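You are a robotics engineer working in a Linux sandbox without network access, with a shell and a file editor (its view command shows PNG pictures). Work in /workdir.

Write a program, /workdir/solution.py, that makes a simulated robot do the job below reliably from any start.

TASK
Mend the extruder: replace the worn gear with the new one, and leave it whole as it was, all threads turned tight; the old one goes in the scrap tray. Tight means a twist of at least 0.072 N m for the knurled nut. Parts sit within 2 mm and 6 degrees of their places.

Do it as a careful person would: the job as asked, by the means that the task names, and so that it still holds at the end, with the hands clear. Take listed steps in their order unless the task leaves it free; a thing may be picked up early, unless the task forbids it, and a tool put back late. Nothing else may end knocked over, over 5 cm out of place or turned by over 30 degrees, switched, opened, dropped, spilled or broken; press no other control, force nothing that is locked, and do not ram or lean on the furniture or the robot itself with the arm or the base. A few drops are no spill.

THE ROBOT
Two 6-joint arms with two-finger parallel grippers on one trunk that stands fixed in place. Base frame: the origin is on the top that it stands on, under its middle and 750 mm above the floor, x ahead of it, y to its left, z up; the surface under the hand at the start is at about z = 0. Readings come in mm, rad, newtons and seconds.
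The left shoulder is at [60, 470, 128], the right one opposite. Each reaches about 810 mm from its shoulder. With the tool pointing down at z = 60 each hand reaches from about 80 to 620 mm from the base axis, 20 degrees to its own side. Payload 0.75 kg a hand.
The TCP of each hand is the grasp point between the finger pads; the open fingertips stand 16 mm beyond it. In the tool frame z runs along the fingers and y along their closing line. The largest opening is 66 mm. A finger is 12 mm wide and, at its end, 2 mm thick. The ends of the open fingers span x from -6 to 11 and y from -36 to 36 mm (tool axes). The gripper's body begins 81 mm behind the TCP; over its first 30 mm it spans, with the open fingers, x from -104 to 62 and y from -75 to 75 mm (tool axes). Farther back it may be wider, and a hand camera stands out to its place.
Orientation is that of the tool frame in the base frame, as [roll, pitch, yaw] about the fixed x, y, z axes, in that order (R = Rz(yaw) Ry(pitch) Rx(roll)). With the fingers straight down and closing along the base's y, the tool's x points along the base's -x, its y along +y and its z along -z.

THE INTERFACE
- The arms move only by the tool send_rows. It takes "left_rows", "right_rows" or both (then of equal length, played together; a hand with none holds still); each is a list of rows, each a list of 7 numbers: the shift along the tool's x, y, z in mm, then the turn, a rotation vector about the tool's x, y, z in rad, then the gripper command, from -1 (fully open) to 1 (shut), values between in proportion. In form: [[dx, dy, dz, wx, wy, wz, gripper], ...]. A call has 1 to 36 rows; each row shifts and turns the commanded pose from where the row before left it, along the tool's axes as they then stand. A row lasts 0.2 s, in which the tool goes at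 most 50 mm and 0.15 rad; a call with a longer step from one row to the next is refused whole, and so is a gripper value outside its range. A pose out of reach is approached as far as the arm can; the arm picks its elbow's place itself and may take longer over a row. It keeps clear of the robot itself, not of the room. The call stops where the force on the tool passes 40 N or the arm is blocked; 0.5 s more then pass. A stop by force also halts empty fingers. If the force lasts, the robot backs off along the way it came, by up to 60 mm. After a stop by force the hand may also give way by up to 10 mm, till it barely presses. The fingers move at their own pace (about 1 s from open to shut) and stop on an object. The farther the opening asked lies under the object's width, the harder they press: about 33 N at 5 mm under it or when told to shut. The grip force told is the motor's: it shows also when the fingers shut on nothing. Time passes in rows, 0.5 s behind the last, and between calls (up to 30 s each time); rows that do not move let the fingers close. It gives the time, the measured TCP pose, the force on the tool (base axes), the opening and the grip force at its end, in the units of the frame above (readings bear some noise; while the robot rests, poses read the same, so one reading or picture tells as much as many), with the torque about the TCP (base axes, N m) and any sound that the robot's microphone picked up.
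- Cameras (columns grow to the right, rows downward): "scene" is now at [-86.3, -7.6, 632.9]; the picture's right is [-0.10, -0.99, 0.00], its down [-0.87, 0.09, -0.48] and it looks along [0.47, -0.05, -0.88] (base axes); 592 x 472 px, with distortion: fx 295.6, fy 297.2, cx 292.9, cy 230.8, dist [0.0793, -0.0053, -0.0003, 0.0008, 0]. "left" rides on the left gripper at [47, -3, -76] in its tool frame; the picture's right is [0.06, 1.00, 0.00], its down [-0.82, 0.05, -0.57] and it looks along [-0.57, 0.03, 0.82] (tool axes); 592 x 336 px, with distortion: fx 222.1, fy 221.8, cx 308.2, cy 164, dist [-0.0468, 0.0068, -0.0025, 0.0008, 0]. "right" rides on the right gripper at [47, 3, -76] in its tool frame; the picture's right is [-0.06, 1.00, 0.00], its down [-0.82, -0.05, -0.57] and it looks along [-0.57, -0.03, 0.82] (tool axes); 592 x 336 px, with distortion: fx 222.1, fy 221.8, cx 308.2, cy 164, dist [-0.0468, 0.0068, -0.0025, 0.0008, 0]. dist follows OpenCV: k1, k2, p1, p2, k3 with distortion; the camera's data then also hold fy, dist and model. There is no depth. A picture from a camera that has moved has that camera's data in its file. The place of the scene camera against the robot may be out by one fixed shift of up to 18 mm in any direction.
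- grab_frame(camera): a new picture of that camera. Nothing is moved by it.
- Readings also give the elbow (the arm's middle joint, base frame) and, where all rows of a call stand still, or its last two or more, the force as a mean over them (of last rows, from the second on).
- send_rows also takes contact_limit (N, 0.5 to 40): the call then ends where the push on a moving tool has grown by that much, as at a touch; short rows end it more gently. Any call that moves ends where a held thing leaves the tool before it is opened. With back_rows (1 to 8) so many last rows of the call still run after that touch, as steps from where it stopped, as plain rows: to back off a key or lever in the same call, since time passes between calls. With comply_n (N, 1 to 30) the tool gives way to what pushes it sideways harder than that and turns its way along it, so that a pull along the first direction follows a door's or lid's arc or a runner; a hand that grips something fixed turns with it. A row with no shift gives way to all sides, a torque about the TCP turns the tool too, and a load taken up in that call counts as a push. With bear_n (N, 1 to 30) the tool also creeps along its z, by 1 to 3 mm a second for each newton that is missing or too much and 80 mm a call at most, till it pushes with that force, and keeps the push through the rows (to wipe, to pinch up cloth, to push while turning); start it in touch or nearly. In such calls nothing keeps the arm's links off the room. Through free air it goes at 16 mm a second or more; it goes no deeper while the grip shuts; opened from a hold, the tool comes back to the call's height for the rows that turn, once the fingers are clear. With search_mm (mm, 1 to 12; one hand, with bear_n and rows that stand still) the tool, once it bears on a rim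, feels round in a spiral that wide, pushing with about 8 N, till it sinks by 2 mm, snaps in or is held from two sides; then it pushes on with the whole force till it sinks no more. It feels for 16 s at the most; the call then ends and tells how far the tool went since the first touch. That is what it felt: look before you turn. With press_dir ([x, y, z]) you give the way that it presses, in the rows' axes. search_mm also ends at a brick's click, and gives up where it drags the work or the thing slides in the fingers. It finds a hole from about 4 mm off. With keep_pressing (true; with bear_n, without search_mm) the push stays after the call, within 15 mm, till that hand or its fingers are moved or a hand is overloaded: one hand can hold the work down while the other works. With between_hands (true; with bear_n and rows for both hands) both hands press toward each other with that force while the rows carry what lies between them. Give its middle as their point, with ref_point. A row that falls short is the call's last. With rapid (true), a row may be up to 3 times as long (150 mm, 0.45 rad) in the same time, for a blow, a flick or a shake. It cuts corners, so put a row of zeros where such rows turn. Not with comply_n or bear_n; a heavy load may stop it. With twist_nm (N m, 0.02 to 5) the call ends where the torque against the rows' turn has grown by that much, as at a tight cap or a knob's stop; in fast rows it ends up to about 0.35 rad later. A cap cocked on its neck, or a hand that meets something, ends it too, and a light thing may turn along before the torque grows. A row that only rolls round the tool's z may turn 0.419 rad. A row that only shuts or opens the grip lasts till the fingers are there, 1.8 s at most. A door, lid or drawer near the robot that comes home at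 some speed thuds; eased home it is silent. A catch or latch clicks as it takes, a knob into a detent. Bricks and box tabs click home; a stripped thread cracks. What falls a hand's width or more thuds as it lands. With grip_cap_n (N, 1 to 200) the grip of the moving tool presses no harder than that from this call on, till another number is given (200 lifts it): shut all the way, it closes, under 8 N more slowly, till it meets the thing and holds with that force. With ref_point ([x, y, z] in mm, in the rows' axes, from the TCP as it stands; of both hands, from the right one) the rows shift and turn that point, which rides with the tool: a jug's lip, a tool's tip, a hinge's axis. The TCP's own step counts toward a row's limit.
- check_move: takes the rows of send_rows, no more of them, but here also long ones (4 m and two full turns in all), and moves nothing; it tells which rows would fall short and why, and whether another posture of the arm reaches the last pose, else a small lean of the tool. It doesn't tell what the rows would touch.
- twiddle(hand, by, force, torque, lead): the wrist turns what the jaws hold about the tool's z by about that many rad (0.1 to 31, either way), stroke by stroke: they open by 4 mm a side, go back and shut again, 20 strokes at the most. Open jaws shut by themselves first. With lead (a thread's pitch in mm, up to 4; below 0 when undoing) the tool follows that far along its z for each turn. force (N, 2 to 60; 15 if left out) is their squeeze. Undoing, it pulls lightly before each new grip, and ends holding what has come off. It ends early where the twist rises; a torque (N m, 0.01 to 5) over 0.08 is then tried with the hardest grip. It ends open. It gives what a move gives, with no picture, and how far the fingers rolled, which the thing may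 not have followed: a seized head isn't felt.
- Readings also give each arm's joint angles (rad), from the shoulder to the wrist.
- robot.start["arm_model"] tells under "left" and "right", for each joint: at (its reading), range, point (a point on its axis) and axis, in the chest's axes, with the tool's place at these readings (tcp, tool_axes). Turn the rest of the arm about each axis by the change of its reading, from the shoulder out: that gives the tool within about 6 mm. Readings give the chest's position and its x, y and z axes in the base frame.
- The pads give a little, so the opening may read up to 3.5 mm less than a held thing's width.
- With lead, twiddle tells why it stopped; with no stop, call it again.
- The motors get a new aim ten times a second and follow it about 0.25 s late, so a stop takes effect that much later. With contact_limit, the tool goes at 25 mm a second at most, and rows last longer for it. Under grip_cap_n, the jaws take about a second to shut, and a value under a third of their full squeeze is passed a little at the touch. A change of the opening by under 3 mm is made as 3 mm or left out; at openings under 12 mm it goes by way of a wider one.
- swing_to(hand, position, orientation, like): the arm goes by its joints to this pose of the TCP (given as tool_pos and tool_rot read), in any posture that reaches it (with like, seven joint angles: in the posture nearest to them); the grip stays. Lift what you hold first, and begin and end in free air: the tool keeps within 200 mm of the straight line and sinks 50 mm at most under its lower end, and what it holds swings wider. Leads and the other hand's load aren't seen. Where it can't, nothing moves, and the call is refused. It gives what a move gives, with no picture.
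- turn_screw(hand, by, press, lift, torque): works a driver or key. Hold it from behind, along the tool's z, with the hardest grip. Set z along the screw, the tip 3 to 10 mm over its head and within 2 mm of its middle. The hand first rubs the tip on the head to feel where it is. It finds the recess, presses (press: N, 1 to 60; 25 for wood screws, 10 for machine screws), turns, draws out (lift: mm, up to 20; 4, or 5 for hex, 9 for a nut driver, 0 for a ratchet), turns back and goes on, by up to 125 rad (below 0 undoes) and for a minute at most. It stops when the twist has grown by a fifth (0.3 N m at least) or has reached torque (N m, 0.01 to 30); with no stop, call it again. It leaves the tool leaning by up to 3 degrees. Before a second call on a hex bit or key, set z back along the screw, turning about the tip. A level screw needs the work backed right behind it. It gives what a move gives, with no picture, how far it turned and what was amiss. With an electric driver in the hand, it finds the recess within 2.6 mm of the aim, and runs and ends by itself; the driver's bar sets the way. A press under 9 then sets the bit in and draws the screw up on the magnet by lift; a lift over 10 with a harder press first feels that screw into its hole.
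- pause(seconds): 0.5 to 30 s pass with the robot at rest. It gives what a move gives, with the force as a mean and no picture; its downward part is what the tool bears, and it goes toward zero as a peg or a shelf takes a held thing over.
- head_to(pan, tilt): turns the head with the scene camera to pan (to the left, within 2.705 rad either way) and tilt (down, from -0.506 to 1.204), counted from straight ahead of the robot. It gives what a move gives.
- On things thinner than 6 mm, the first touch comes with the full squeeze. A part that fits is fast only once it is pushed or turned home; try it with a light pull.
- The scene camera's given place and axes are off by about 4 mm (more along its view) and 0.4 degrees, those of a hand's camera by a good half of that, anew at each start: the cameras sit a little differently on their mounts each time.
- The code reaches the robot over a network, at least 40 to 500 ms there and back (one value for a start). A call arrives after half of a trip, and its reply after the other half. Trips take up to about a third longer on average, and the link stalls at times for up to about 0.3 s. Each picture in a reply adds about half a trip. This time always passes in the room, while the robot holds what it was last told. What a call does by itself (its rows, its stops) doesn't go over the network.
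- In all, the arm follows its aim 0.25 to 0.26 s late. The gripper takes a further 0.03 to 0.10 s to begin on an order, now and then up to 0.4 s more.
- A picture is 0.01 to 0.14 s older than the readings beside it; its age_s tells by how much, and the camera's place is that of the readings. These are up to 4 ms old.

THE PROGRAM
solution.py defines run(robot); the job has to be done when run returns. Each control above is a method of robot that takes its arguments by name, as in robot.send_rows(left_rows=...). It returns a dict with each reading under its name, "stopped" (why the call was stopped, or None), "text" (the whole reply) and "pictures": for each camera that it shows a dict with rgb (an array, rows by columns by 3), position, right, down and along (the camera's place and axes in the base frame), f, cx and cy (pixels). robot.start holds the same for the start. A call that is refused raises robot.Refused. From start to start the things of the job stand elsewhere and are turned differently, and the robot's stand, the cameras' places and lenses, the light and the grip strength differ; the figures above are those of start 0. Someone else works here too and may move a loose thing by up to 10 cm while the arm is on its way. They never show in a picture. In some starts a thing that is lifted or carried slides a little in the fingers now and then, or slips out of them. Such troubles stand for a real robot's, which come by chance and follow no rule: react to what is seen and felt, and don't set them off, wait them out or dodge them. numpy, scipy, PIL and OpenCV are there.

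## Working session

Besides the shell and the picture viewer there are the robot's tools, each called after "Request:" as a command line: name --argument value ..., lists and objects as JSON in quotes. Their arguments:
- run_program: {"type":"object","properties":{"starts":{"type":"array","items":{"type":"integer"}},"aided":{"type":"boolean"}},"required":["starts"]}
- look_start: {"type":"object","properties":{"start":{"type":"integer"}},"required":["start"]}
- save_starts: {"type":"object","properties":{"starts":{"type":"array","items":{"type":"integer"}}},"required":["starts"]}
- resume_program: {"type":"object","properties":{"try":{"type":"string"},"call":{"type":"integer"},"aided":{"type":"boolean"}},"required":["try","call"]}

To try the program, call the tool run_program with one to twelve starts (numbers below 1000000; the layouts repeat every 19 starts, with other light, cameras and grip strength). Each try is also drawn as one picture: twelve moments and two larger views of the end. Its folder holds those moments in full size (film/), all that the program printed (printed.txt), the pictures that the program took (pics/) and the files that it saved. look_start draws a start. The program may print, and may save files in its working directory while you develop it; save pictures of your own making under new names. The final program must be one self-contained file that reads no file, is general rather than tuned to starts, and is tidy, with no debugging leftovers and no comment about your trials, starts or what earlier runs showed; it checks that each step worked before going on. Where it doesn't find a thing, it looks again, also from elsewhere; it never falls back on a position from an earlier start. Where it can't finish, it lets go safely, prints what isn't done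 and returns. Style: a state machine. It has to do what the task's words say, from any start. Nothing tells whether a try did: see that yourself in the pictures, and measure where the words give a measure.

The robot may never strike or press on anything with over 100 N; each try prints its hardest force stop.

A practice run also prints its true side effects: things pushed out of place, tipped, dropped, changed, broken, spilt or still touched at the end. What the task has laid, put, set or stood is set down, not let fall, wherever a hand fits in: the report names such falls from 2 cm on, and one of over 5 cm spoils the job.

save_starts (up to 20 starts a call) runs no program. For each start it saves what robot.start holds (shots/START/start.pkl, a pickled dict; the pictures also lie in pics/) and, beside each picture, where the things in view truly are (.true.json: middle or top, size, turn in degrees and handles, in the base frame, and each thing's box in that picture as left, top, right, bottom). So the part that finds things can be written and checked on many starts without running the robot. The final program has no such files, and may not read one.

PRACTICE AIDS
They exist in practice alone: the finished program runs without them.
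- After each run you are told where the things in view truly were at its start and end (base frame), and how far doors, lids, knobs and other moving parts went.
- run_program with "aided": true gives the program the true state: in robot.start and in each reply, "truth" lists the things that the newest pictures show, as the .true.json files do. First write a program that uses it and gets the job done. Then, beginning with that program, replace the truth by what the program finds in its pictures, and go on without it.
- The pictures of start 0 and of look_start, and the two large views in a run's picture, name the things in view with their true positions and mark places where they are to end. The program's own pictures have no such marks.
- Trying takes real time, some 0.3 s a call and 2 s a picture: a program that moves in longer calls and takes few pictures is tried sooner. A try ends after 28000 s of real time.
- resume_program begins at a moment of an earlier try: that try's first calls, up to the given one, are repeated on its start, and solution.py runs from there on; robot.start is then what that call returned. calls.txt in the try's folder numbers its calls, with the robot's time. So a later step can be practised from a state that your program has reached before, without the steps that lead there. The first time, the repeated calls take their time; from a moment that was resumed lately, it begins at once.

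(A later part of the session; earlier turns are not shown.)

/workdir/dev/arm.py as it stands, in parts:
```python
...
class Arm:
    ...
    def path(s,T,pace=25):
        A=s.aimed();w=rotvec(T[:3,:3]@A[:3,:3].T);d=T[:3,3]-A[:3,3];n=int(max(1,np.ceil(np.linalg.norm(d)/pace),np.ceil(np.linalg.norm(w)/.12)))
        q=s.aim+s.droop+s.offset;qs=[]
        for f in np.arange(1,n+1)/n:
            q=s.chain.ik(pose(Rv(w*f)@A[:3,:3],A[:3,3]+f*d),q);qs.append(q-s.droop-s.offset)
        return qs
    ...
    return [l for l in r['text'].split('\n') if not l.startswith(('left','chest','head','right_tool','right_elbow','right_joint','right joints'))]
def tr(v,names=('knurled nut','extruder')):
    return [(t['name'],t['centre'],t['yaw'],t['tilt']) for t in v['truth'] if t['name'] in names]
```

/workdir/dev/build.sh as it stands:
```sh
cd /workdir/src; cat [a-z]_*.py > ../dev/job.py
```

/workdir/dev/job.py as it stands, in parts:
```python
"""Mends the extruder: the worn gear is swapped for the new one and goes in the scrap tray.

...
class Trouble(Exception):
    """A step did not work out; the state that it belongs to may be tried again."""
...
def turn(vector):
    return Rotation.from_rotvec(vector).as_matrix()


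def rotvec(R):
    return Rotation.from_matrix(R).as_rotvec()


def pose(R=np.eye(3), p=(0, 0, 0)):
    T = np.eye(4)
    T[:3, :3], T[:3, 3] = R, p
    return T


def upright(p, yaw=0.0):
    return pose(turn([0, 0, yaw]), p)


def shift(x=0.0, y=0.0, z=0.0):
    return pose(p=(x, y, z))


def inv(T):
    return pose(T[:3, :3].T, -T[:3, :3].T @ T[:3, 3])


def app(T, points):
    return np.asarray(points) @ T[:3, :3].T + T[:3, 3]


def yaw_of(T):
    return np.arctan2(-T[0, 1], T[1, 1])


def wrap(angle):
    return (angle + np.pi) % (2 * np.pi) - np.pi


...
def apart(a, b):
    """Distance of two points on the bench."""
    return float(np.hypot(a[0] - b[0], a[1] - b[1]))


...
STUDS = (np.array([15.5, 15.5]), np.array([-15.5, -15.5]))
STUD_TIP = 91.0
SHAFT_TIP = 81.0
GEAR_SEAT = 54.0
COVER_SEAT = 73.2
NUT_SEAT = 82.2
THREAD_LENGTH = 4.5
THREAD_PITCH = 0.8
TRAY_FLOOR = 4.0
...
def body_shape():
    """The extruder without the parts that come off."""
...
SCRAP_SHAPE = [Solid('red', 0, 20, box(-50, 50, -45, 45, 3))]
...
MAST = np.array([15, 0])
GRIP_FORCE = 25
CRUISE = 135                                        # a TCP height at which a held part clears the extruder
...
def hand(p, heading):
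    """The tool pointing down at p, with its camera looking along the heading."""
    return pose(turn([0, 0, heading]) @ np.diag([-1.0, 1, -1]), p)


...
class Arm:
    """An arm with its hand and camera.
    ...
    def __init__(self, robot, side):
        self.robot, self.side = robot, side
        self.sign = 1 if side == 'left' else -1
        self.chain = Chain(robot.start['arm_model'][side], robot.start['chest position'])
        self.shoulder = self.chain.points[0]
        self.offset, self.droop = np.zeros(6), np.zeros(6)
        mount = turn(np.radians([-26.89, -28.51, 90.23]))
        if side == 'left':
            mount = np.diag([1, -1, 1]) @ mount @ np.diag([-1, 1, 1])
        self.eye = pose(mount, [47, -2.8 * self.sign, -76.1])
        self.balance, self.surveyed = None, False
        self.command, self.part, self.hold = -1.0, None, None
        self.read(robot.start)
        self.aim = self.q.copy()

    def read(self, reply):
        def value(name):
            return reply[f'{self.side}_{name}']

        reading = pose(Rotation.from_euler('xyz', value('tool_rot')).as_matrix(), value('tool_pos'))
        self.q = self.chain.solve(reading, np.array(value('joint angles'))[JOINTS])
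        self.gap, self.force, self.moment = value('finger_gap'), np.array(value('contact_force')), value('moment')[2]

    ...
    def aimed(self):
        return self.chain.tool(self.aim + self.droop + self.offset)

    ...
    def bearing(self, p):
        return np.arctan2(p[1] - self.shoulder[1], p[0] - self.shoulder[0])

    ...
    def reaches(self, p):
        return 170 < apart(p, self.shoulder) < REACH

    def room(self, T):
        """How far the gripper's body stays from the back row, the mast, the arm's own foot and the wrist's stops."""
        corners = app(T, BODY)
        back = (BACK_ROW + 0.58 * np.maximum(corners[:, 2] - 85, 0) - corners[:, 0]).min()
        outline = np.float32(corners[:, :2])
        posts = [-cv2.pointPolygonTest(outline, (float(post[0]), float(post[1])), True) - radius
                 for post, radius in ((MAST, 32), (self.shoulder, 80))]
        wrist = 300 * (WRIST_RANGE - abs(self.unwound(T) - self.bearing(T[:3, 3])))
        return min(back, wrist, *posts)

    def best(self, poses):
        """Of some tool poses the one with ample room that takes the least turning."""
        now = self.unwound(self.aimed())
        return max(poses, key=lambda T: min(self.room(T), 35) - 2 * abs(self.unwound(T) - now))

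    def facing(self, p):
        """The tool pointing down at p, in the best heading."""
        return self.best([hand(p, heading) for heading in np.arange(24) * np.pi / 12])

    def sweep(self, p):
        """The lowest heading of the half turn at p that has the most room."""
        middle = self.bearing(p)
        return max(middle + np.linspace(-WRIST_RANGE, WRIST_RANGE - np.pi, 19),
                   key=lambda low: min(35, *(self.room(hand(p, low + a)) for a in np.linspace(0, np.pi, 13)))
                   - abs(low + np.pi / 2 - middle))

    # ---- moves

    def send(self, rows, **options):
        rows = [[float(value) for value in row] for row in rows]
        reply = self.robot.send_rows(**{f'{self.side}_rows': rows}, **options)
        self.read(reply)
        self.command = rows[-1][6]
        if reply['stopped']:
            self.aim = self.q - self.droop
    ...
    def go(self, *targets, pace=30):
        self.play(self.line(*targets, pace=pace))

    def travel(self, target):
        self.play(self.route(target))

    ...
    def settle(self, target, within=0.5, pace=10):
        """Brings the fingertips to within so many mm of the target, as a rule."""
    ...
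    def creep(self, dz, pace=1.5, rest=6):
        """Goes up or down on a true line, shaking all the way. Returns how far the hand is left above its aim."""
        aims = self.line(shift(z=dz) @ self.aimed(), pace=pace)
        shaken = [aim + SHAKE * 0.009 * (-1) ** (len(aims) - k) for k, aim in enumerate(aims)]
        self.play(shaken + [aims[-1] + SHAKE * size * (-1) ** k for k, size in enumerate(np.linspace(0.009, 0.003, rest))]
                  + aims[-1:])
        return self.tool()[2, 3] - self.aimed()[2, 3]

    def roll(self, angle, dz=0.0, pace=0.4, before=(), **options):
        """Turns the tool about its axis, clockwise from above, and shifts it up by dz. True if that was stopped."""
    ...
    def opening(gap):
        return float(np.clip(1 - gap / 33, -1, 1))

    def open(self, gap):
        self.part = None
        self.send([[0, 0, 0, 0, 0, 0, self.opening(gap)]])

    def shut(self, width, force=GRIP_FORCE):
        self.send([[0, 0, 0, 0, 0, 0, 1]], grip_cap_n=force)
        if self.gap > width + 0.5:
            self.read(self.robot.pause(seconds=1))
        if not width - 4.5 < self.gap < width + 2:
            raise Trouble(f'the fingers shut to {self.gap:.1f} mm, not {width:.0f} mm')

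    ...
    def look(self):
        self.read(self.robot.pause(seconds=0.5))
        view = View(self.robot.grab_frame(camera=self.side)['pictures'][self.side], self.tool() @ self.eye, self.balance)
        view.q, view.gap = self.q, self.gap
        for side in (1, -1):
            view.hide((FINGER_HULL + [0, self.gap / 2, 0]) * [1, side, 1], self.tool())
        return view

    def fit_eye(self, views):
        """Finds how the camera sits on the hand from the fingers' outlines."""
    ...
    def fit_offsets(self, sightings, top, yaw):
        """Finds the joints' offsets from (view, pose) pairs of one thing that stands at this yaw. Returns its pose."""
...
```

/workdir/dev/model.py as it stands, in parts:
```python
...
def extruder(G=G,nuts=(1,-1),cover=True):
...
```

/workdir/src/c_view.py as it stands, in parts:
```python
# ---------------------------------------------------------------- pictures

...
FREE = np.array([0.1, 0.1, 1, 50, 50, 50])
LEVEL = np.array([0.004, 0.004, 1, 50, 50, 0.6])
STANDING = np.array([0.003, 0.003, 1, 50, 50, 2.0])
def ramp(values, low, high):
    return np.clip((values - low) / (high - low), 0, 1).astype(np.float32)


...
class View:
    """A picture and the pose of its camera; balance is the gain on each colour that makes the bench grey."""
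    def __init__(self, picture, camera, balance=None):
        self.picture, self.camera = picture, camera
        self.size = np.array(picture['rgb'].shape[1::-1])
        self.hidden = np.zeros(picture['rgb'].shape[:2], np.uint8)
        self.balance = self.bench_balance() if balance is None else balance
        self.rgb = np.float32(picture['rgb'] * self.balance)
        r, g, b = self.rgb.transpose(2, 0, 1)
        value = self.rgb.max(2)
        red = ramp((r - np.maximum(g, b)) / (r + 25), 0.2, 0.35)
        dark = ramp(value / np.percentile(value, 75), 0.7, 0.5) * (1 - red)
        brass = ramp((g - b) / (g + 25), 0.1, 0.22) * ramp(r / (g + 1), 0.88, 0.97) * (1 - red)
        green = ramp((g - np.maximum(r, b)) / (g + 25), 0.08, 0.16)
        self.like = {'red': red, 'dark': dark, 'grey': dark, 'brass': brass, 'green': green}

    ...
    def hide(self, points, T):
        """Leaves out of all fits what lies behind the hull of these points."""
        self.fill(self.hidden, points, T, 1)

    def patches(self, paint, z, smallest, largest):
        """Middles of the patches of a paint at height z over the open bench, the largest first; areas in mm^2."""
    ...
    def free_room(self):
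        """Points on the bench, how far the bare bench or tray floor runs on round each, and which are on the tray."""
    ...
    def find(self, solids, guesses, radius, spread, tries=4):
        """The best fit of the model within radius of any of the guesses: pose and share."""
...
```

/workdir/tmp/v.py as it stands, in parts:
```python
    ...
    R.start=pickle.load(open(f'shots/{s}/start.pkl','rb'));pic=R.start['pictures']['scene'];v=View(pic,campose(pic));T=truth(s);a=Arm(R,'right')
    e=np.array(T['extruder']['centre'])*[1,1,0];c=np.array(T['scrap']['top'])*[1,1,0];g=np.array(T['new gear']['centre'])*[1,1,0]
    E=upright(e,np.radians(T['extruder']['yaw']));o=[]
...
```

View /workdir/tmp/a.png

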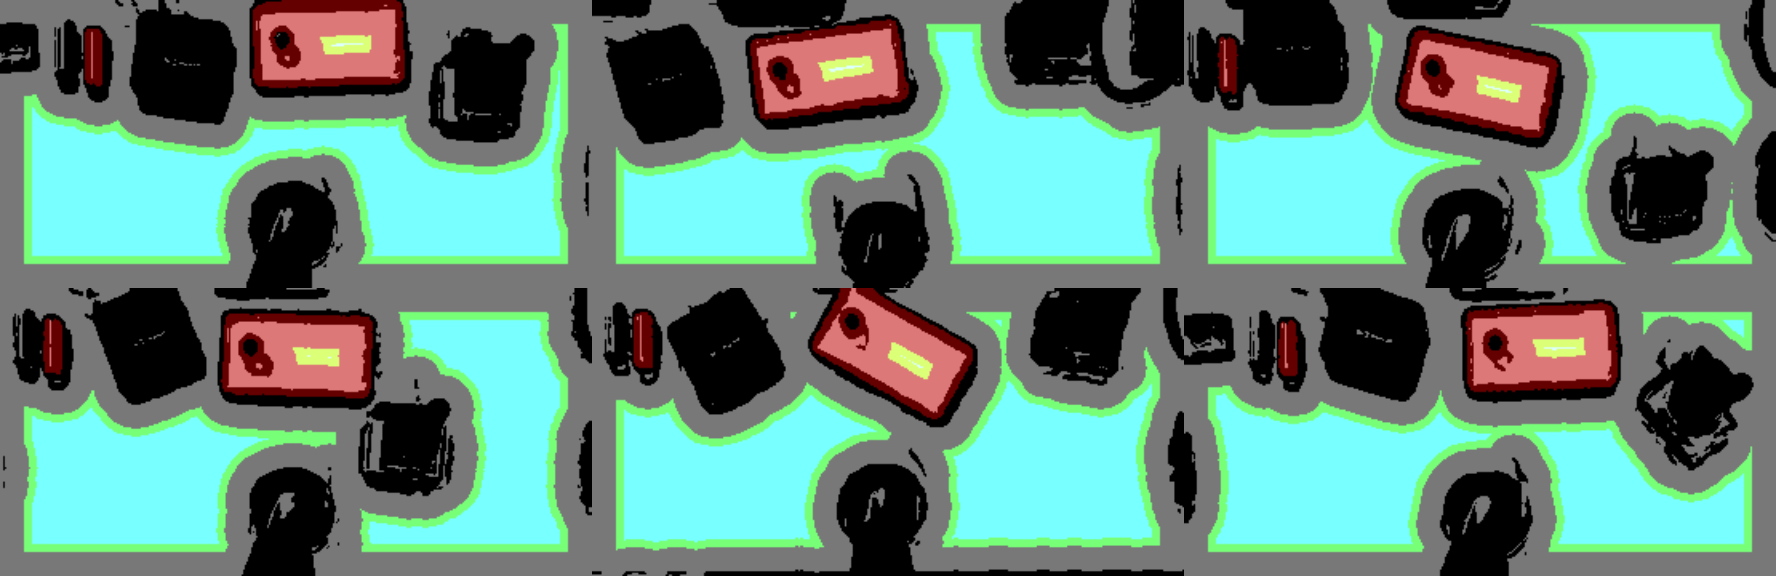

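```bash
cd /workdir/src; python3 - <<'E'
s=open('c_view.py').read()
s=s.replace('''        value = self.rgb.max(2)
        red =''','''        light = self.rgb.max(2) / np.percentile(self.rgb.max(2), 75)
        red =''').replace("ramp(value / np.percentile(value, 75), 0.7, 0.5)","ramp(light, 0.7, 0.5)").replace("ramp(r / (g + 1), 0.88, 0.97) * (1 - red)","ramp(r / (g + 1), 0.88, 0.97) * ramp(light, 0.35, 0.5) * (1 - red)")
open('c_view.py','w').write(s)
s=open('d_arm.py').read()
old=s[s.index('    def sweep('):s.index('    # ---- moves')]
new='''    def sweep(self, p):
        """The lowest heading and the length of the longest stroke at p that has room."""
        middle = self.bearing(p)
        headings = middle + np.arange(-11, 12) * np.pi / 12.5
        rooms = np.array([min(self.room(hand(p, heading)), 25) for heading in headings])
        first, steps = max(((first, steps) for steps in range(6, 14) for first in range(len(headings) - steps)),
                           key=lambda s: rooms[s[0]:s[0] + s[1] + 1].min() + 1.5 * s[1] - 0.1 * abs(s[0] + s[1] / 2 - 11))
        return headings[first], headings[first + steps] - headings[first]

'''
s=s.replace(old,new)
s=s.replace('''        outline = np.float32(corners[:, :2])
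        posts = [-cv2.pointPolygonTest(outline, (float(post[0]), float(post[1])), True) - radius
                 for post, radius in ((MAST, 32), (self.shoulder, 80))]
''','''        outline = np.float32(corners[:, :2])
        posts = [-cv2.pointPolygonTest(outline, (float(post[0]), float(post[1])), True) - radius
                 for post, radius, height in self.posts.values() if corners[:, 2].min() < height]
''').replace('''        self.offset, self.droop = np.zeros(6), np.zeros(6)
''','''        self.posts = {'mast': (MAST, 32, np.inf), 'foot': (self.shoulder, 80, np.inf)}
        self.offset, self.droop = np.zeros(6), np.zeros(6)
''').replace("from the back row, the mast, the arm's own foot and the wrist's stops","from the back row and from the posts, and the wrist from its stops")
open('d_arm.py','w').write(s)
E
cat > e_job.py <<'E'
# ---------------------------------------------------------------- the job

GOOD_FIT = 0.65
HOLD_SPREAD = np.array([0.004, 0.04, 0.004, 3, 0.4, 2])     # how a part may lie in the fingers, in the tool's axes


class Part:
    """A part that comes off. Its frame is under its middle; the TCP takes it grip above that."""

    def __init__(self, name, shape, width, grip, seat, tip, yaws):
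        self.name, self.shape, self.width, self.grip = name, shape, width, grip
        self.seat, self.tip = np.array(seat), tip       # its place on the extruder, and the top of what it goes over
        self.yaws = yaws                                # headings, in the extruder's frame, in which the fingers fit
        self.mounted = False
        self.lift = 0.0                                 # how far it is above its seat while mounted
        self.pose = None                                # where it was last seen while loose

    @property
    def is_round(self):
        return self.width < 20


class Job:
    def __init__(self, robot):
        self.robot = robot
        self.right, self.left = Arm(robot, 'right'), Arm(robot, 'left')
        any_way, between_posts = np.arange(24) * np.pi / 12, np.radians([45, 225])
        self.nuts = [Part('knurled nut', nut_shape, 18, 18.7, [*stud, NUT_SEAT], STUD_TIP, any_way) for stud in STUDS]
        self.cover = Part('cover', cover_shape, 42, 17.7, [0, 0, COVER_SEAT], STUD_TIP, np.arange(4) * np.pi / 2)
        self.worn = Part('worn gear', worn_gear_shape, 18, 26, [0, 0, GEAR_SEAT], SHAFT_TIP, between_posts)
        self.new = Part('new gear', new_gear_shape, 18, 26, [0, 0, GEAR_SEAT], SHAFT_TIP, between_posts)
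        self.parts = [*self.nuts, self.cover, self.worn, self.new]
        for part in self.parts[:4]:
            part.mounted = True
        self.frame = self.scrap = None
        self.table = 0.0
        self.scene_error = np.zeros(3)
        self.scrapped, self.tight = False, set()

    # ---- looking

    def scene(self):
        picture = self.robot.grab_frame(camera='scene')['pictures']['scene']
        axes = turn(rotvec(np.array([picture['right'], picture['down'], picture['along']]).T))
        return View(picture, pose(axes, picture['position'] - self.scene_error))

    def extruder_shape(self):
        return body_shape() + [solid for part in self.parts if part.mounted
                               for solid in part.shape(*(part.seat + [0, 0, part.lift]))]

    def set_frame(self, T):
        top = app(T, [0, 0, 80])
        self.frame = upright(top - [0, 0, 80], yaw_of(T))
        self.right.posts['extruder'] = self.left.posts['extruder'] = (top, 40, 112)

    def find_in_scene(self, shape, z, smallest, largest):
        view = self.scene()
        fits = [view.find(shape, [upright(p, yaw) for yaw in np.arange(36) * np.pi / 18], 25, LEVEL)
                for p in view.patches('red', z, smallest, largest)]
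        T, share = max(fits, key=lambda fit: fit[1], default=(None, 0))
        if share < 0.55:
            raise Trouble('a thing does not show in the scene picture')
        return T

    def survey(self, arm, shape, guess, height):
        """Looks at a thing from many sides, which sets the arm's offsets and its camera's place. Returns its pose."""
        top, T, views, sightings = np.array([0, 0, height]), guess, [], []
        low, span = arm.sweep(app(guess, top + [0, 0, 60]))
        for share, ahead, aside, up in ((0.5, -20, 0, 85), (0.5, 0, 0, 55), (0.25, -10, 35, 60), (0, 0, 0, 55),
                                        (0.25, -10, -35, 60), (0.5, -45, 0, 65), (0.75, 0, 20, 55), (1, -10, 0, 55)):
            heading = low + share * span
            target = hand(app(T, top) + turn([0, 0, heading]) @ [ahead, aside, up + max(70 - height, 0)], heading)
            if views and arm.room(target) < 10:
                continue
            arm.travel(target)
            views.append(arm.look())
            seen, fit = views[-1].find(shape, [T], 15, FREE) if sightings else (T, 0)
            if fit < GOOD_FIT:
                seen, fit = views[-1].find(shape, [T @ upright([0, 0, 0], a) for a in np.arange(-3, 4) * 0.1], 70, FREE)
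            if fit > GOOD_FIT:
                T = seen
                sightings.append((views[-1], seen))
        if len(sightings) < 5:
            raise Trouble(f'the {arm.side} hand gets too few good views')
        arm.balance = np.median([view.balance for view in views], 0)
        arm.fit_eye(views)
        return arm.fit_offsets(sightings, top, yaw_of(guess))

    def measure_hold(self, arm, view):
        """Sees how the part lies in the fingers, and hides it from other fits in this view."""
        tool, axes = arm.tool(), np.abs(arm.hold[:3, :3].T).round()
        spread = np.r_[axes @ HOLD_SPREAD[:3], axes @ HOLD_SPREAD[3:]]
        T, share = view.fit(arm.part.shape(), tool @ arm.hold, spread)
        if share < 0.5:
            raise Trouble(f'the {arm.part.name} does not show in the fingers')
        arm.hold = inv(tool) @ T
        view.hide(arm.part.shape()[0].corners * [1.1, 1.1, 1], T)

    def inspect(self, over):
        """Looks at the extruder from the tool pose over(), which depends on where the extruder stands."""
        arm = self.right
        for _ in range(3):
            arm.travel(over())
            view = arm.look()
            if arm.part:
                self.measure_hold(arm, view)
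            guess = upright([*self.frame[:2, 3], self.table], yaw_of(self.frame))
            T, share = view.find(self.extruder_shape(), [guess], 12, LEVEL)
            if share < GOOD_FIT:
                raise Trouble('the extruder is not where it was')
            self.set_frame(T)
            if apart(T[:3, 3], guess[:3, 3]) < 5:
                return view
        raise Trouble('the extruder does not stay put')

    def spot(self, arm, part):
        """Looks at a loose part from close by, and notes its pose."""
        for _ in range(3):
            guess = part.pose
            arm.travel(arm.facing(guess[:3, 3] + [0, 0, part.grip + 35]))
            part.pose, share = arm.look().find(part.shape(), [guess], 30, STANDING)
            if share < GOOD_FIT:
                raise Trouble(f'the {part.name} is not where it was')
            if apart(part.pose[:3, 3], guess[:3, 3]) < 6:
                return
        raise Trouble(f'the {part.name} does not stay put')

    def free_place(self, part, near, arms):
        """A bare place for the part, close to near, at which these arms have room."""
        grid, room, on_tray = (a[::4, ::4] for a in self.scene().free_room())
        grid[..., 2] = self.table + TRAY_FLOOR * on_tray
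        usable = (room > part.width / 2 + 18) & (grid[..., 0] > 10)
        cost = np.linalg.norm(grid[..., :2] - near[:2], axis=2) - np.minimum(room, 50) + 100 * on_tray * (len(arms) == 1)
        others = [other.pose[:3, 3] for other in self.parts if other is not part and other.pose is not None]
        for need in (25, 10):
            for p in grid[usable][np.argsort(cost[usable])]:
                if all(apart(p, other) > 60 for other in others) and all(
                        arm.reaches(p) and arm.room(arm.facing(p + [0, 0, part.grip])) > need for arm in arms):
                    return p
        raise Trouble(f'there is no free place for the {part.name}')

    # ---- handling

    def at_seat(self, part, yaw, up=0.0):
        """The tool pose that holds the part so far above its seat."""
        return hand(app(self.frame, part.seat + [0, 0, part.grip + up]), yaw_of(self.frame) + yaw)

    def best_yaw(self, part):
        return yaw_of(self.right.best([self.at_seat(part, yaw) for yaw in part.yaws])) - yaw_of(self.frame)

    def take(self, arm, part, T):
        """Shuts the fingers on the part, whose pose is T."""
        arm.shut(part.width)
        tool = arm.tool()
        yaw = yaw_of(tool) if part.is_round else yaw_of(tool) + np.round(wrap(yaw_of(T) - yaw_of(tool)) / (np.pi / 2)) * np.pi / 2
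        arm.part, arm.hold = part, inv(tool) @ upright(T[:3, 3], yaw)
        arm.hold[1, 3] = 0

    def pick_up(self, arm, part):
        arm.open(part.width + 18)
        self.spot(arm, part)
        p = part.pose[:3, 3] + [0, 0, part.grip]
        target = arm.facing(p) if part.is_round else arm.best([hand(p, yaw_of(part.pose) + yaw) for yaw in part.yaws])
        target = target @ shift(x=-1.5)
        arm.go(shift(z=30) @ target)
        arm.settle(shift(z=4) @ target, 1.5)
        arm.settle(target, 0.8)
        self.take(arm, part, part.pose)
        arm.rise(target[2, 3] + 25)
        part.pose = None

    def put_down(self, arm, p):
        """Stands the held part at p."""
        part = arm.part
        heading = yaw_of(arm.facing(p + [0, 0, part.grip]))
        yaw = heading + yaw_of(hand([0, 0, 0], 0) @ arm.hold)
        arm.travel(upright(p + [0, 0, 30], yaw) @ inv(arm.hold))
        self.measure_hold(arm, arm.look())
        arm.settle(upright(p + [0, 0, 6], yaw) @ inv(arm.hold), 1.5)
        depth = 9
        for _ in range(4):
            if arm.creep(-depth, 2.5) > 1.6:
                break
            depth = 3
        T = arm.tool() @ arm.hold
        part.pose = upright([*T[:2, 3], p[2]], yaw_of(T))
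        arm.open(part.width + 16)
        arm.rise(p[2] + part.grip + 35)

    def stand_back(self, arm):
        arm.travel(hand([190, 340 * arm.sign, 200], arm.bearing([190, 340 * arm.sign])))

    def draw_off(self, part):
        """Lifts the part in the fingers straight off the extruder."""
        arm = self.right
        part.mounted, part.lift = False, 0.0
        arm.creep(part.tip + 5 - app(inv(self.frame) @ arm.aimed() @ arm.hold, [0, 0, 0])[2], 2, 0)
        arm.rise(CRUISE)

    def comes_free(self):
        """Whether the part in the fingers follows a light pull."""
        arm = self.right
        if arm.creep(4) > -2:
            return True
        arm.creep(-4)
        return False

    def slide_on(self, part, yaw, rest):
        """Lowers the held part over its shaft or studs until it is rest above its seat, and lets go."""
        arm = self.right

        def over(z):
            return self.frame @ upright([*part.seat[:2], z], yaw) @ inv(arm.hold)

        def height():
            return app(inv(self.frame) @ arm.tool() @ arm.hold, [0, 0, 0])[2]

        for miss in ((0, 0), (0, 0), (1, 0), (-1, 0), (0, 1), (0, -1)):
            self.inspect(lambda: over(STUD_TIP + 28))
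            arm.settle(over(STUD_TIP + 6), 1.5)
            arm.settle(over(part.tip + 2.5) @ shift(*miss), 0.35)
            arm.creep(-7.5, 0.75)
            if height() > part.tip - 2.5:
                arm.creep(0, rest=14)
            if height() < part.tip - 2.5:
                break
            arm.creep(8, 2, 0)
        else:
            raise Trouble(f'the {part.name} does not go on')
        end = part.seat[2] + rest
        while height() > end + 1:
            aim = height() - arm.tool()[2, 3] + arm.aimed()[2, 3]
            if height() - aim > 5:
                raise Trouble(f'the {part.name} sticks on its way down')
            arm.creep(max(min(end - 1.5 - aim, -1), -7))
        arm.open(part.width + 10)
        part.mounted, part.lift = True, rest
        arm.creep(12, 3, 0)
        arm.rise(CRUISE - 10)

    # ---- states

    def locate(self):
        for arm in (self.right, self.left):
            T = arm.aimed()
            arm.go(hand([min(T[0, 3] - 50, 230), T[1, 3], max(T[2, 3], 200)], yaw_of(T)))
            self.stand_back(arm)
        self.set_frame(self.find_in_scene(self.extruder_shape(), 80, 500, 3500))
        return self.measure

    def measure(self):
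        guess = self.frame
        self.set_frame(self.survey(self.right, self.extruder_shape(), guess, 80))
        self.table = self.frame[2, 3]
        self.scene_error += (guess - self.frame)[:3, 3] * [1, 1, 0]
        return self.take_off_nut

    def take_off_nut(self):
        arm, nut = self.right, next((nut for nut in self.nuts if nut.mounted), None)
        if nut is None:
            return self.take_off_cover
        place = self.free_place(nut, self.frame[:3, 3], [arm])
        low, span = arm.sweep(self.at_seat(nut, 0)[:3, 3])
        yaw = low - yaw_of(self.frame)
        arm.open(28)
        self.inspect(lambda: self.at_seat(nut, yaw, 28))
        arm.settle(self.at_seat(nut, yaw, nut.lift + 3), 1)
        arm.settle(self.at_seat(nut, yaw, nut.lift))
        rise = THREAD_PITCH * span / (2 * np.pi)
        for stroke in range(int(2 * THREAD_LENGTH / rise)):
            arm.roll(-span, before=[1], grip_cap_n=GRIP_FORCE)
            step = min(rise, THREAD_LENGTH - nut.lift)
            nut.lift += step
            if (stroke + 1) * rise > THREAD_LENGTH + 0.5 and self.comes_free():
                break
            arm.roll(span, step, before=[arm.opening(28)])
        else:
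            raise Trouble('the nut does not come off')
        self.take(arm, nut, arm.tool() @ inv(hand([0, 0, nut.grip], 0)))
        self.draw_off(nut)
        self.put_down(arm, place)
        return self.take_off_nut

    def take_off(self, part, place):
        arm, yaw = self.right, self.best_yaw(part)
        arm.open(part.width + 12)
        self.inspect(lambda: self.at_seat(part, yaw, 45))
        target = self.at_seat(part, yaw) @ shift(x=-1.5)
        arm.settle(shift(z=part.tip - part.seat[2]) @ target, 1.5)
        arm.settle(target, 0.6, 5)
        self.take(arm, part, self.frame @ shift(*part.seat))
        if not self.comes_free():
            raise Trouble(f'the {part.name} does not come off')
        self.draw_off(part)
        self.put_down(arm, place)

    def take_off_cover(self):
        self.right.rise(CRUISE)
        self.take_off(self.cover, self.free_place(self.cover, self.frame[:3, 3], [self.right]))
        return self.take_off_gear

    def take_off_gear(self):
        self.stand_back(self.right)
        self.take_off(self.worn, self.free_place(self.worn, np.array([190, 0]), [self.right, self.left]))
        return self.scrap_gear

    def scrap_gear(self):
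        arm = self.left
        self.stand_back(self.right)
        self.scrap = self.survey(arm, SCRAP_SHAPE, self.find_in_scene(SCRAP_SHAPE, 15, 5000, 14000), 20)
        self.pick_up(arm, self.worn)
        self.put_down(arm, app(self.scrap, [0, 0, TRAY_FLOOR]))
        self.scrapped = True
        self.stand_back(arm)
        return self.fit_gear

    def put_on(self, part, rest=0.0):
        arm = self.right
        self.pick_up(arm, part)
        in_hand = yaw_of(hand([0, 0, 0], 0) @ arm.hold)
        self.slide_on(part, self.best_yaw(part) + in_hand if part.is_round else 0.0, rest)

    def fit_gear(self):
        view = self.scene()
        self.new.pose = upright(max((p for p in view.patches('brass', 20, 50, 600) if apart(p, self.frame[:3, 3]) > 90 and p[0] < 270),
                                    key=lambda p: -abs(p[1] - 50)) + [0, 0, TRAY_FLOOR])
        self.put_on(self.new)
        return self.fit_cover

    def fit_cover(self):
        self.put_on(self.cover)
        return self.fit_nut

    def fit_nut(self):
        nut = next((nut for nut in self.nuts if not nut.mounted), None)
        self.put_on(nut, THREAD_LENGTH)
        return None

    def work(self, state):
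        while state:
            state = state()


def run(robot):
    job = Job(robot)
    job.work(job.locate)
E
sh /workdir/dev/build.sh; cd /workdir; cat > dev/wrap.py <<'E'
"""Dev harness: logs what job.py does, checkpoints its state before each state, and can resume."""
import sys,pickle,os,time,traceback,builtins;sys.path.insert(0,'/workdir/dev')
import job
from job import *
np.set_printoptions(precision=2,suppress=True,linewidth=220)
class Counting:
    def __init__(s,robot,n=0):s._r=robot;s.n=n;s.t=robot.start['time'];s.start=robot.start;s.Refused=robot.Refused;s.truth=None;s.last=None
    def __getattr__(s,k):
        f=getattr(s._r,k)
        def g(**kw):
            s.n+=1;r=f(**kw);s.t=r.get('time',s.t)
            if r.get('truth'):s.truth=r['truth']
            if 'time' in r:s.last=r
            if r.get('stopped'):say('STOPPED',r['stopped'])
            if r.get('sound'):say('SOUND',r['sound'])
            return r
        return g
R=None;LOG=[]
def say(*a):builtins.print(f'[{R.n} {R.t:.0f}s]',*a)
def hook(cls,name,after):
    f=getattr(cls,name)
    def g(s,*a,**k):
        n=R.n;r=f(s,*a,**k);after(s,a,k,r,R.n-n);return r
    g.__name__=name;setattr(cls,name,g)
def deg(T):return np.degrees(rotvec(T[:3,:3]))
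def install():
    def onfit(v,a,k,r,n):
        if not hasattr(v,'id'):v.id=len(LOG);LOG.append(dict(picture=v.picture,camera=v.camera,balance=v.balance,hidden=v.hidden,n=R.n,fits=[],truth=R.truth,q=getattr(v,'q',None),gap=getattr(v,'gap',None)))
        LOG[v.id]['fits'].append((a[0],a[1],a[2],r[0],r[1]))
    hook(View,'fit',onfit)
    def onfind(v,a,k,r,n):
        c=[0,0,max(s.z1 for s in a[0])-10];say(' find v%s'%getattr(v,'id','-'),round(r[1],2),'at',r[0][:3,3],round(np.degrees(yaw_of(r[0])),1),'moved',app(r[0],c)-app(a[1][0],c))
    hook(View,'find',onfind)
    hook(Arm,'settle',lambda s,a,k,r,n:say(' settle',n,app(s.tool(),[0,0,14])-app(a[0],[0,0,14]),np.degrees(rotvec(s.tool()[:3,:3]@a[0][:3,:3].T))))
    hook(Arm,'creep',lambda s,a,k,r,n:say(' creep',round(a[0],1),'lag',(s.tool()-s.aimed())[:3,3],'z',round(s.tool()[2,3],1),'F',s.force))
    hook(Arm,'shut',lambda s,a,k,r,n:say(' shut',s.gap))
    hook(Arm,'fit_offsets',lambda s,a,k,r,n:say(' offsets',np.degrees(s.offset),'eye',s.eye[:3,3],'T',r[:3,3],round(np.degrees(yaw_of(r)),1)))
    hook(Job,'measure_hold',lambda s,a,k,r,n:say(' hold v%d'%a[1].id,round(max(f[4] for f in LOG[a[1].id]['fits']),2),a[0].hold[:3,3],deg(hand([0,0,0],0)@a[0].hold)))
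    hook(Job,'free_place',lambda s,a,k,r,n:say(' place',r))
def dump(j,name):
    r=j.robot;j.robot=j.right.robot=j.left.robot=None;pickle.dump(j,open(name,'wb'));j.robot=j.right.robot=j.left.robot=r
def tr(*names):
    return [(t['name'],t['centre'],t['yaw'],t['tilt']) for t in R.truth or [] if t['name'] in (names or('extruder','knurled nut','extruder cover','worn gear','new gear'))]
def start(robot,ckpt=None):
    global R
    R=Counting(robot,int(ckpt.split('ck_')[1].split('_')[0]) if ckpt else 0);install()
    if not ckpt:return Job(R)
    j=pickle.load(open('/workdir/runs/'+ckpt,'rb'));j.robot=j.right.robot=j.left.robot=R;return j
STATES=[]
def main(robot,ckpt=None,first='locate',then=None,stop=None):
    j=start(robot,ckpt)
    try:
        state=getattr(j,first) if first else None
        while state:
            dump(j,f'ck_{R.n}_{state.__name__}.pkl');say('STATE',state.__name__,tr())
            if state.__name__==stop:break
            state=j.step(state) if hasattr(j,'step') else state()
        dump(j,f'ck_{R.n}_end.pkl')
        if then:then(j)
    except Exception:
        say(traceback.format_exc());dump(j,f'ck_{R.n}_crash.pkl')
    finally:
        pickle.dump(LOG,open('log.pkl','wb'))
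E
cat > solution.py <<'E'
import sys;sys.path.insert(0,'/workdir/dev')
import wrap
def run(robot): wrap.main(robot)
E
python3 -c "import sys;sys.path.insert(0,'dev');import wrap"
```

```text
(no output)
```

Request:
run_program --starts '[0,7]' --aided true

```text
start 0: the program ran to its end; ended at 407 s after 168 calls; force stops 0; side effects: ex gear worn is still touched; picture: runs/011_start0/film.png
truly, at the start (base frame, mm): extruder middle [163.0, -225.0, 46.0], turned -91.0 degrees; extruder cover middle [163.0, -225.0, 77.0], turned -91.0 degrees; new gear middle [226.0, 12.0, 13.0], turned -88.0 degrees; knurled nut middle [148.0, -209.0, 89.0], turned -91.0 degrees; knurled nut middle [178.0, -240.0, 89.0], turned -91.0 degrees; scrap top [205.0, 134.0, 4.0], turned -99.0 degrees; leaflet middle [376.0, -265.0, 169.0], turned -90.0 degrees; soldering iron middle [325.0, -490.0, 39.0], turned -90.0 degrees; cell charger test button middle [330.0, 390.0, 25.0], slid to -0.0 (shut 0.0, open 3.0); cell charger middle [400.0, 390.0, 17.0], turned -90.0 degrees; iron rest middle [300.0, -490.0, 24.0], turned -90.0 degrees; soldering iron cord middle [306.0, -428.0, 6.0]; reflow hot plate start button middle [252.0, 525.0, 28.0], slid to -0.0 (shut 0.0, open 3.0); rough bracket middle [220.0, 470.0, 21.0], turned -90.0 degrees; tip cleaner middle [440.0, -600.0, 20.0], turned -90.0 degrees; bench power supply volts dial middle [399.0, 222.0, 75.0], turned to 0.0 degrees (shut 0.0, open 180.0)
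truly, at the end (base frame, mm): extruder middle [161.0, -227.0, 46.0], turned -93.0 degrees; extruder cover middle [42.0, -260.0, 5.0], turned 15.0 degrees; new gear middle [226.0, 12.0, 13.0], turned -88.0 degrees; knurled nut middle [124.0, -102.0, 7.0], turned 126.0 degrees; knurled nut middle [43.0, -181.0, 7.0], turned 20.0 degrees; worn gear middle [161.0, -227.0, 63.0], turned -92.0 degrees; scrap top [205.0, 134.0, 4.0], turned -99.0 degrees; pasted board middle [225.0, 350.0, 6.0], turned -86.0 degrees; battery cell middle [220.0, 275.0, 9.0], turned 0.0 degrees; spares tray middle [228.0, -43.0, 5.0], turned -88.0 degrees; battery cell middle [210.0, 240.0, 9.0], turned 0.0 degrees; cell charger test button middle [330.0, 390.0, 25.0], slid to -0.0 (shut 0.0, open 3.0); leaflet middle [376.0, -265.0, 169.0], turned -90.0 degrees; rough bracket middle [220.0, 470.0, 21.0], turned -90.0 degrees; test fan middle [319.0, 190.0, 42.0], turned to 0.0 degrees (shut 0.0, open 360.0); soldering iron cord middle [306.0, -428.0, 6.0]
truly, parts that move: cell charger test button slides from 0 (shut) to 3 (open) mm: -0 at the start, -0 to -0 on the way, -0 at the end; reflow hot plate start button slides from 0 (shut) to 3 (open) mm: -0 at the start, -0 to -0 on the way, -0 at the end; bench power supply volts dial turns from 0 (shut) to 180 (open) degrees: 0 at the start, 0 to 0 on the way, 0 at the end; bench power supply power switch turns from -7 (shut) to 7 (open) degrees: -7 at the start, -7 to -7 on the way, -7 at the end; test fan turns from 0 (shut) to 360 (open) degrees: 0 at the start, 0 to 0 on the way, 0 at the end
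24 299s]  creep -9 lag [0.29 1.95 3.73] z 19.4 F [-0.8 -0.8  0.4]
[126 301s] STATE take_off_nut [('extruder', [163.0, -225.0, 46.0], -92.0, 0), ('extruder cover', [163.0, -225.0, 77.0], -92.0, 0), ('new gear', [226.0, 12.0, 13.0], -88.0, 0), ('knurled nut', [124.0, -102.0, 7.0], 126.0, 0), ('knurled nut', [43.0, -181.0, 7.0], 20.0, 0)]
[126 301s] STATE take_off_cover [('extruder', [163.0, -225.0, 46.0], -92.0, 0), ('extruder cover', [163.0, -225.0, 77.0], -92.0, 0), ('new gear', [226.0, 12.0, 13.0], -88.0, 0), ('knurled nut', [124.0, -102.0, 7.0], 126.0, 0), ('knurled nut', [43.0, -181.0, 7.0], 20.0, 0)]
[128 303s]  place [  52.   -266.     -0.81]
[132 308s]  find v13 0.95 at [ 173.06 -228.68   -0.59] -92.6 moved [-0.71  0.04  0.23]
[134 315s]  settle 2 [-0.32 -0.48 -1.59] [-0.33  0.17 -0.17]
[138 330s]  settle 4 [-0.45  0.42 -0.02] [-0.08  0.01  0.02]
[139 331s]  shut 41.3
[140 334s]  creep 4 lag [-0.26  0.09 -0.5 ] z 93.8 F [ 1.5  1.8 -2. ]
[141 336s]  creep 19.3 lag [-1.61 -1.09 -0.17] z 113.4 F [-0.8 -1.7 -1.1]
[145 343s]  hold v14 0.88 [ 1.48  0.16 18.59] [   1.96   -0.04 -179.94]
[147 351s]  settle 2 [-1.4   0.16 -0.72] [-0.07 -0.12 -0.04]
[148 354s]  creep -9 lag [-0.38  3.07  4.09] z 18.4 F [-1.4 -3.4 16.2]
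[150 356s] STATE take_off_gear [('extruder', [163.0, -225.0, 46.0], -92.0, 0), ('extruder cover', [42.0, -260.0, 5.0], 15.0, 0), ('knurled nut', [124.0, -102.0, 7.0], 126.0, 0), ('knurled nut', [43.0, -181.0, 7.0], 20.0, 0)]
[152 362s]  place [140.    -2.    -0.81]
[156 368s]  find v15 0.95 at [ 172.88 -229.13   -0.2 ] -92.7 moved [-0.18  0.17  0.62]
[158 376s]  settle 2 [-0.47 -0.63 -0.03] [-0.01  0.07 -0.05]
[165 401s]  settle 7 [ 0.04 -0.35 -0.29] [-0.06  0.04  0.13]
[166 402s]  shut 17.0
[167 405s]  creep 4 lag [-1.52 -2.56 -4.08] z 79.6 F [-0.5  1.2 -6.7]
[168 407s]  creep -4 lag [-1.55 -2.12 -0.12] z 79.5 F [-2.  -3.7  2.9]
[168 407s] Traceback (most recent call last):
  File "/workdir/dev/wrap.py", line 57, in main
    state=j.step(state) if hasattr(j,'step') else state()
                                                  ~~~~~^^
  File "/workdir/dev/job.py", line 1034, in take_off_gear
    self.take_off(self.worn, self.free_place(self.worn, np.array([190, 0]), [self.right, self.left]))
    ~~~~~~~~~~~~~^^^^^^^^^^^^^^^^^^^^^^^^^^^^^^^^^^^^^^^^^^^^^^^^^^^^^^^^^^^^^^^^^^^^^^^^^^^^^^^^^^^^
  File "/workdir/dev/job.py", line 1023, in take_off
    raise Trouble(f'the {part.name} does not come off')
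job.Trouble: the worn gear does not come off

start 7: the program ran to its end; ended at 448 s after 169 calls; force stops 0; side effects: ex gear worn is still touched; picture: runs/011_start7/film.png
truly, at the start (base frame, mm): extruder middle [146.0, -182.0, 46.0], turned -36.0 degrees; extruder cover middle [146.0, -182.0, 77.0], turned -36.0 degrees; new gear middle [210.0, 41.0, 13.0], turned -102.0 degrees; knurled nut middle [124.0, -185.0, 89.0], turned -36.0 degrees; knurled nut middle [168.0, -178.0, 89.0], turned -36.0 degrees; scrap top [223.0, 176.0, 4.0], turned -85.0 degrees; soldering station power switch middle [457.0, -422.0, 68.0], turned to -7.0 degrees (shut -7.0, open 7.0); soldering iron middle [325.0, -440.0, 39.0], turned -90.0 degrees; leaflet middle [376.0, -215.0, 169.0], turned -90.0 degrees; cell charger test button middle [330.0, 440.0, 25.0], slid to -0.0 (shut 0.0, open 3.0); cell charger middle [400.0, 440.0, 17.0], turned -90.0 degrees; iron rest middle [300.0, -440.0, 24.0], turned -90.0 degrees; bench power supply volts dial middle [399.0, 272.0, 75.0], turned to 0.0 degrees (shut 0.0, open 180.0); soldering iron cord middle [306.0, -378.0, 6.0]; tip cleaner middle [440.0, -550.0, 20.0], turned -90.0 degrees; bench power supply power switch middle [403.0, 290.0, 28.0], turned to -7.0 degrees (shut -7.0, open 7.0)
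truly, at the end (base frame, mm): extruder middle [145.0, -184.0, 46.0], turned -36.0 degrees; extruder cover middle [53.0, -272.0, 5.0], turned -134.0 degrees; new gear middle [210.0, 41.0, 13.0], turned -102.0 degrees; knurled nut middle [190.0, -303.0, 7.0], turned -178.0 degrees; knurled nut middle [20.0, -206.0, 7.0], turned -89.0 degrees; worn gear middle [145.0, -184.0, 63.0], turned -36.0 degrees; scrap top [223.0, 176.0, 4.0], turned -85.0 degrees; battery cell middle [220.0, 325.0, 9.0], turned 0.0 degrees; spares tray middle [199.0, -13.0, 5.0], turned -102.0 degrees; battery cell middle [210.0, 290.0, 9.0], turned 0.0 degrees; pasted board middle [225.0, 400.0, 6.0], turned -86.0 degrees; test fan middle [319.0, 240.0, 42.0], turned to 0.0 degrees (shut 0.0, open 360.0); cell charger test button middle [330.0, 440.0, 25.0], slid to -0.0 (shut 0.0, open 3.0); leaflet middle [376.0, -215.0, 169.0], turned -90.0 degrees; bench power supply volts dial middle [399.0, 272.0, 75.0], turned to 0.0 degrees (shut 0.0, open 180.0); scrap tray middle [223.0, 176.0, 10.0], turned -85.0 degrees
truly, parts that move: soldering station power switch turns from -7 (shut) to 7 (open) degrees: -7 at the start, -7 to -7 on the way, -7 at the end; cell charger test button slides from 0 (shut) to 3 (open) mm: -0 at the start, -0 to -0 on the way, -0 at the end; bench power supply volts dial turns from 0 (shut) to 180 (open) degrees: 0 at the start, 0 to 0 on the way, 0 at the end; bench power supply power switch turns from -7 (shut) to 7 (open) degrees: -7 at the start, -7 to -7 on the way, -7 at the end; reflow hot plate start button slides from 0 (shut) to 3 (open) mm: -0 at the start, -0 to -0 on the way, -0 at the end; test fan turns from 0 (shut) to 360 (open) degrees: 0 at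 the start, 0 to 0 on the way, 0 at the end; bench power supply output button slides from 0 (shut) to 3 (open) mm: -0 at the start, -0 to -0 on the way, -0 at the end
ttle 2 [-0.48 -0.79 -0.69] [-0.31  0.1  -0.16]
[128 341s]  creep -9 lag [0.77 1.7  3.47] z 19.3 F [-1.  -0.1  9.4]
[130 344s] STATE take_off_nut [('extruder', [146.0, -182.0, 46.0], -36.0, 0), ('extruder cover', [146.0, -182.0, 77.0], -36.0, 1), ('new gear', [210.0, 41.0, 13.0], -102.0, 0), ('knurled nut', [190.0, -303.0, 7.0], -178.0, 0)]
[130 344s] STATE take_off_cover [('extruder', [146.0, -182.0, 46.0], -36.0, 0), ('extruder cover', [146.0, -182.0, 77.0], -36.0, 1), ('new gear', [210.0, 41.0, 13.0], -102.0, 0), ('knurled nut', [190.0, -303.0, 7.0], -178.0, 0)]
[132 346s]  place [  60.   -274.     -0.52]
[136 352s]  find v13 0.96 at [ 152.11 -182.8    -0.2 ] -36.6 moved [-0.46  0.33  0.32]
[139 363s]  settle 3 [-0.53 -1.01 -0.33] [-0.29 -0.05  0.3 ]
[143 378s]  settle 4 [-0.62 -0.46 -0.74] [-0.2   0.16  0.28]
[144 380s]  shut 41.5
[145 383s]  creep 4 lag [-0.12  0.53 -1.17] z 93.1 F [ 0.3  0.9 -0.8]
[146 386s]  creep 18.7 lag [-0.38 -2.09 -3.43] z 109.6 F [-0.3 -0.4 -2.5]
[151 398s]  hold v14 0.75 [-0.03 -0.17 18.09] [-0.17 -2.79 -0.01]
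[153 406s]  settle 2 [ 0.47 -1.33 -0.85] [-0.16 -0.16 -0.22]
[154 409s]  creep -9 lag [-0.3  1.7  2.7] z 16.7 F [-0.5 -2.9  8.1]
[156 413s] STATE take_off_gear [('extruder', [146.0, -182.0, 46.0], -36.0, 0), ('extruder cover', [53.0, -272.0, 5.0], -134.0, 0), ('new gear', [210.0, 41.0, 13.0], -102.0, 0), ('knurled nut', [190.0, -303.0, 7.0], -178.0, 0), ('knurled nut', [20.0, -206.0, 7.0], -89.0, 0)]
[158 420s]  place [196.   -10.     3.48]
[162 425s]  find v15 0.82 at [ 152.4  -182.85   -0.17] -36.4 moved [ 0.28 -0.15  0.35]
[164 433s]  settle 2 [ 0.2  -1.17 -2.  ] [-0.63  0.1   0.2 ]
[166 441s]  settle 2 [ 0.19 -0.31 -0.48] [-0.15 -0.06 -0.34]
[167 443s]  shut 17.1
[168 446s]  creep 4 lag [-0.65 -2.1  -3.94] z 79.6 F [-0.3 -0.7 -6.9]
[169 448s]  creep -4 lag [-0.65 -2.2  -0.03] z 79.5 F [-0.8 -2.5  2.7]
[169 448s] Traceback (most recent call last):
  File "/workdir/dev/wrap.py", line 57, in main
    state=j.step(state) if hasattr(j,'step') else state()
                                                  ~~~~~^^
  File "/workdir/dev/job.py", line 1034, in take_off_gear
    self.take_off(self.worn, self.free_place(self.worn, np.array([190, 0]), [self.right, self.left]))
    ~~~~~~~~~~~~~^^^^^^^^^^^^^^^^^^^^^^^^^^^^^^^^^^^^^^^^^^^^^^^^^^^^^^^^^^^^^^^^^^^^^^^^^^^^^^^^^^^^
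  File "/workdir/dev/job.py", line 1023, in take_off
    raise Trouble(f'the {part.name} does not come off')
job.Trouble: the worn gear does not come off
```

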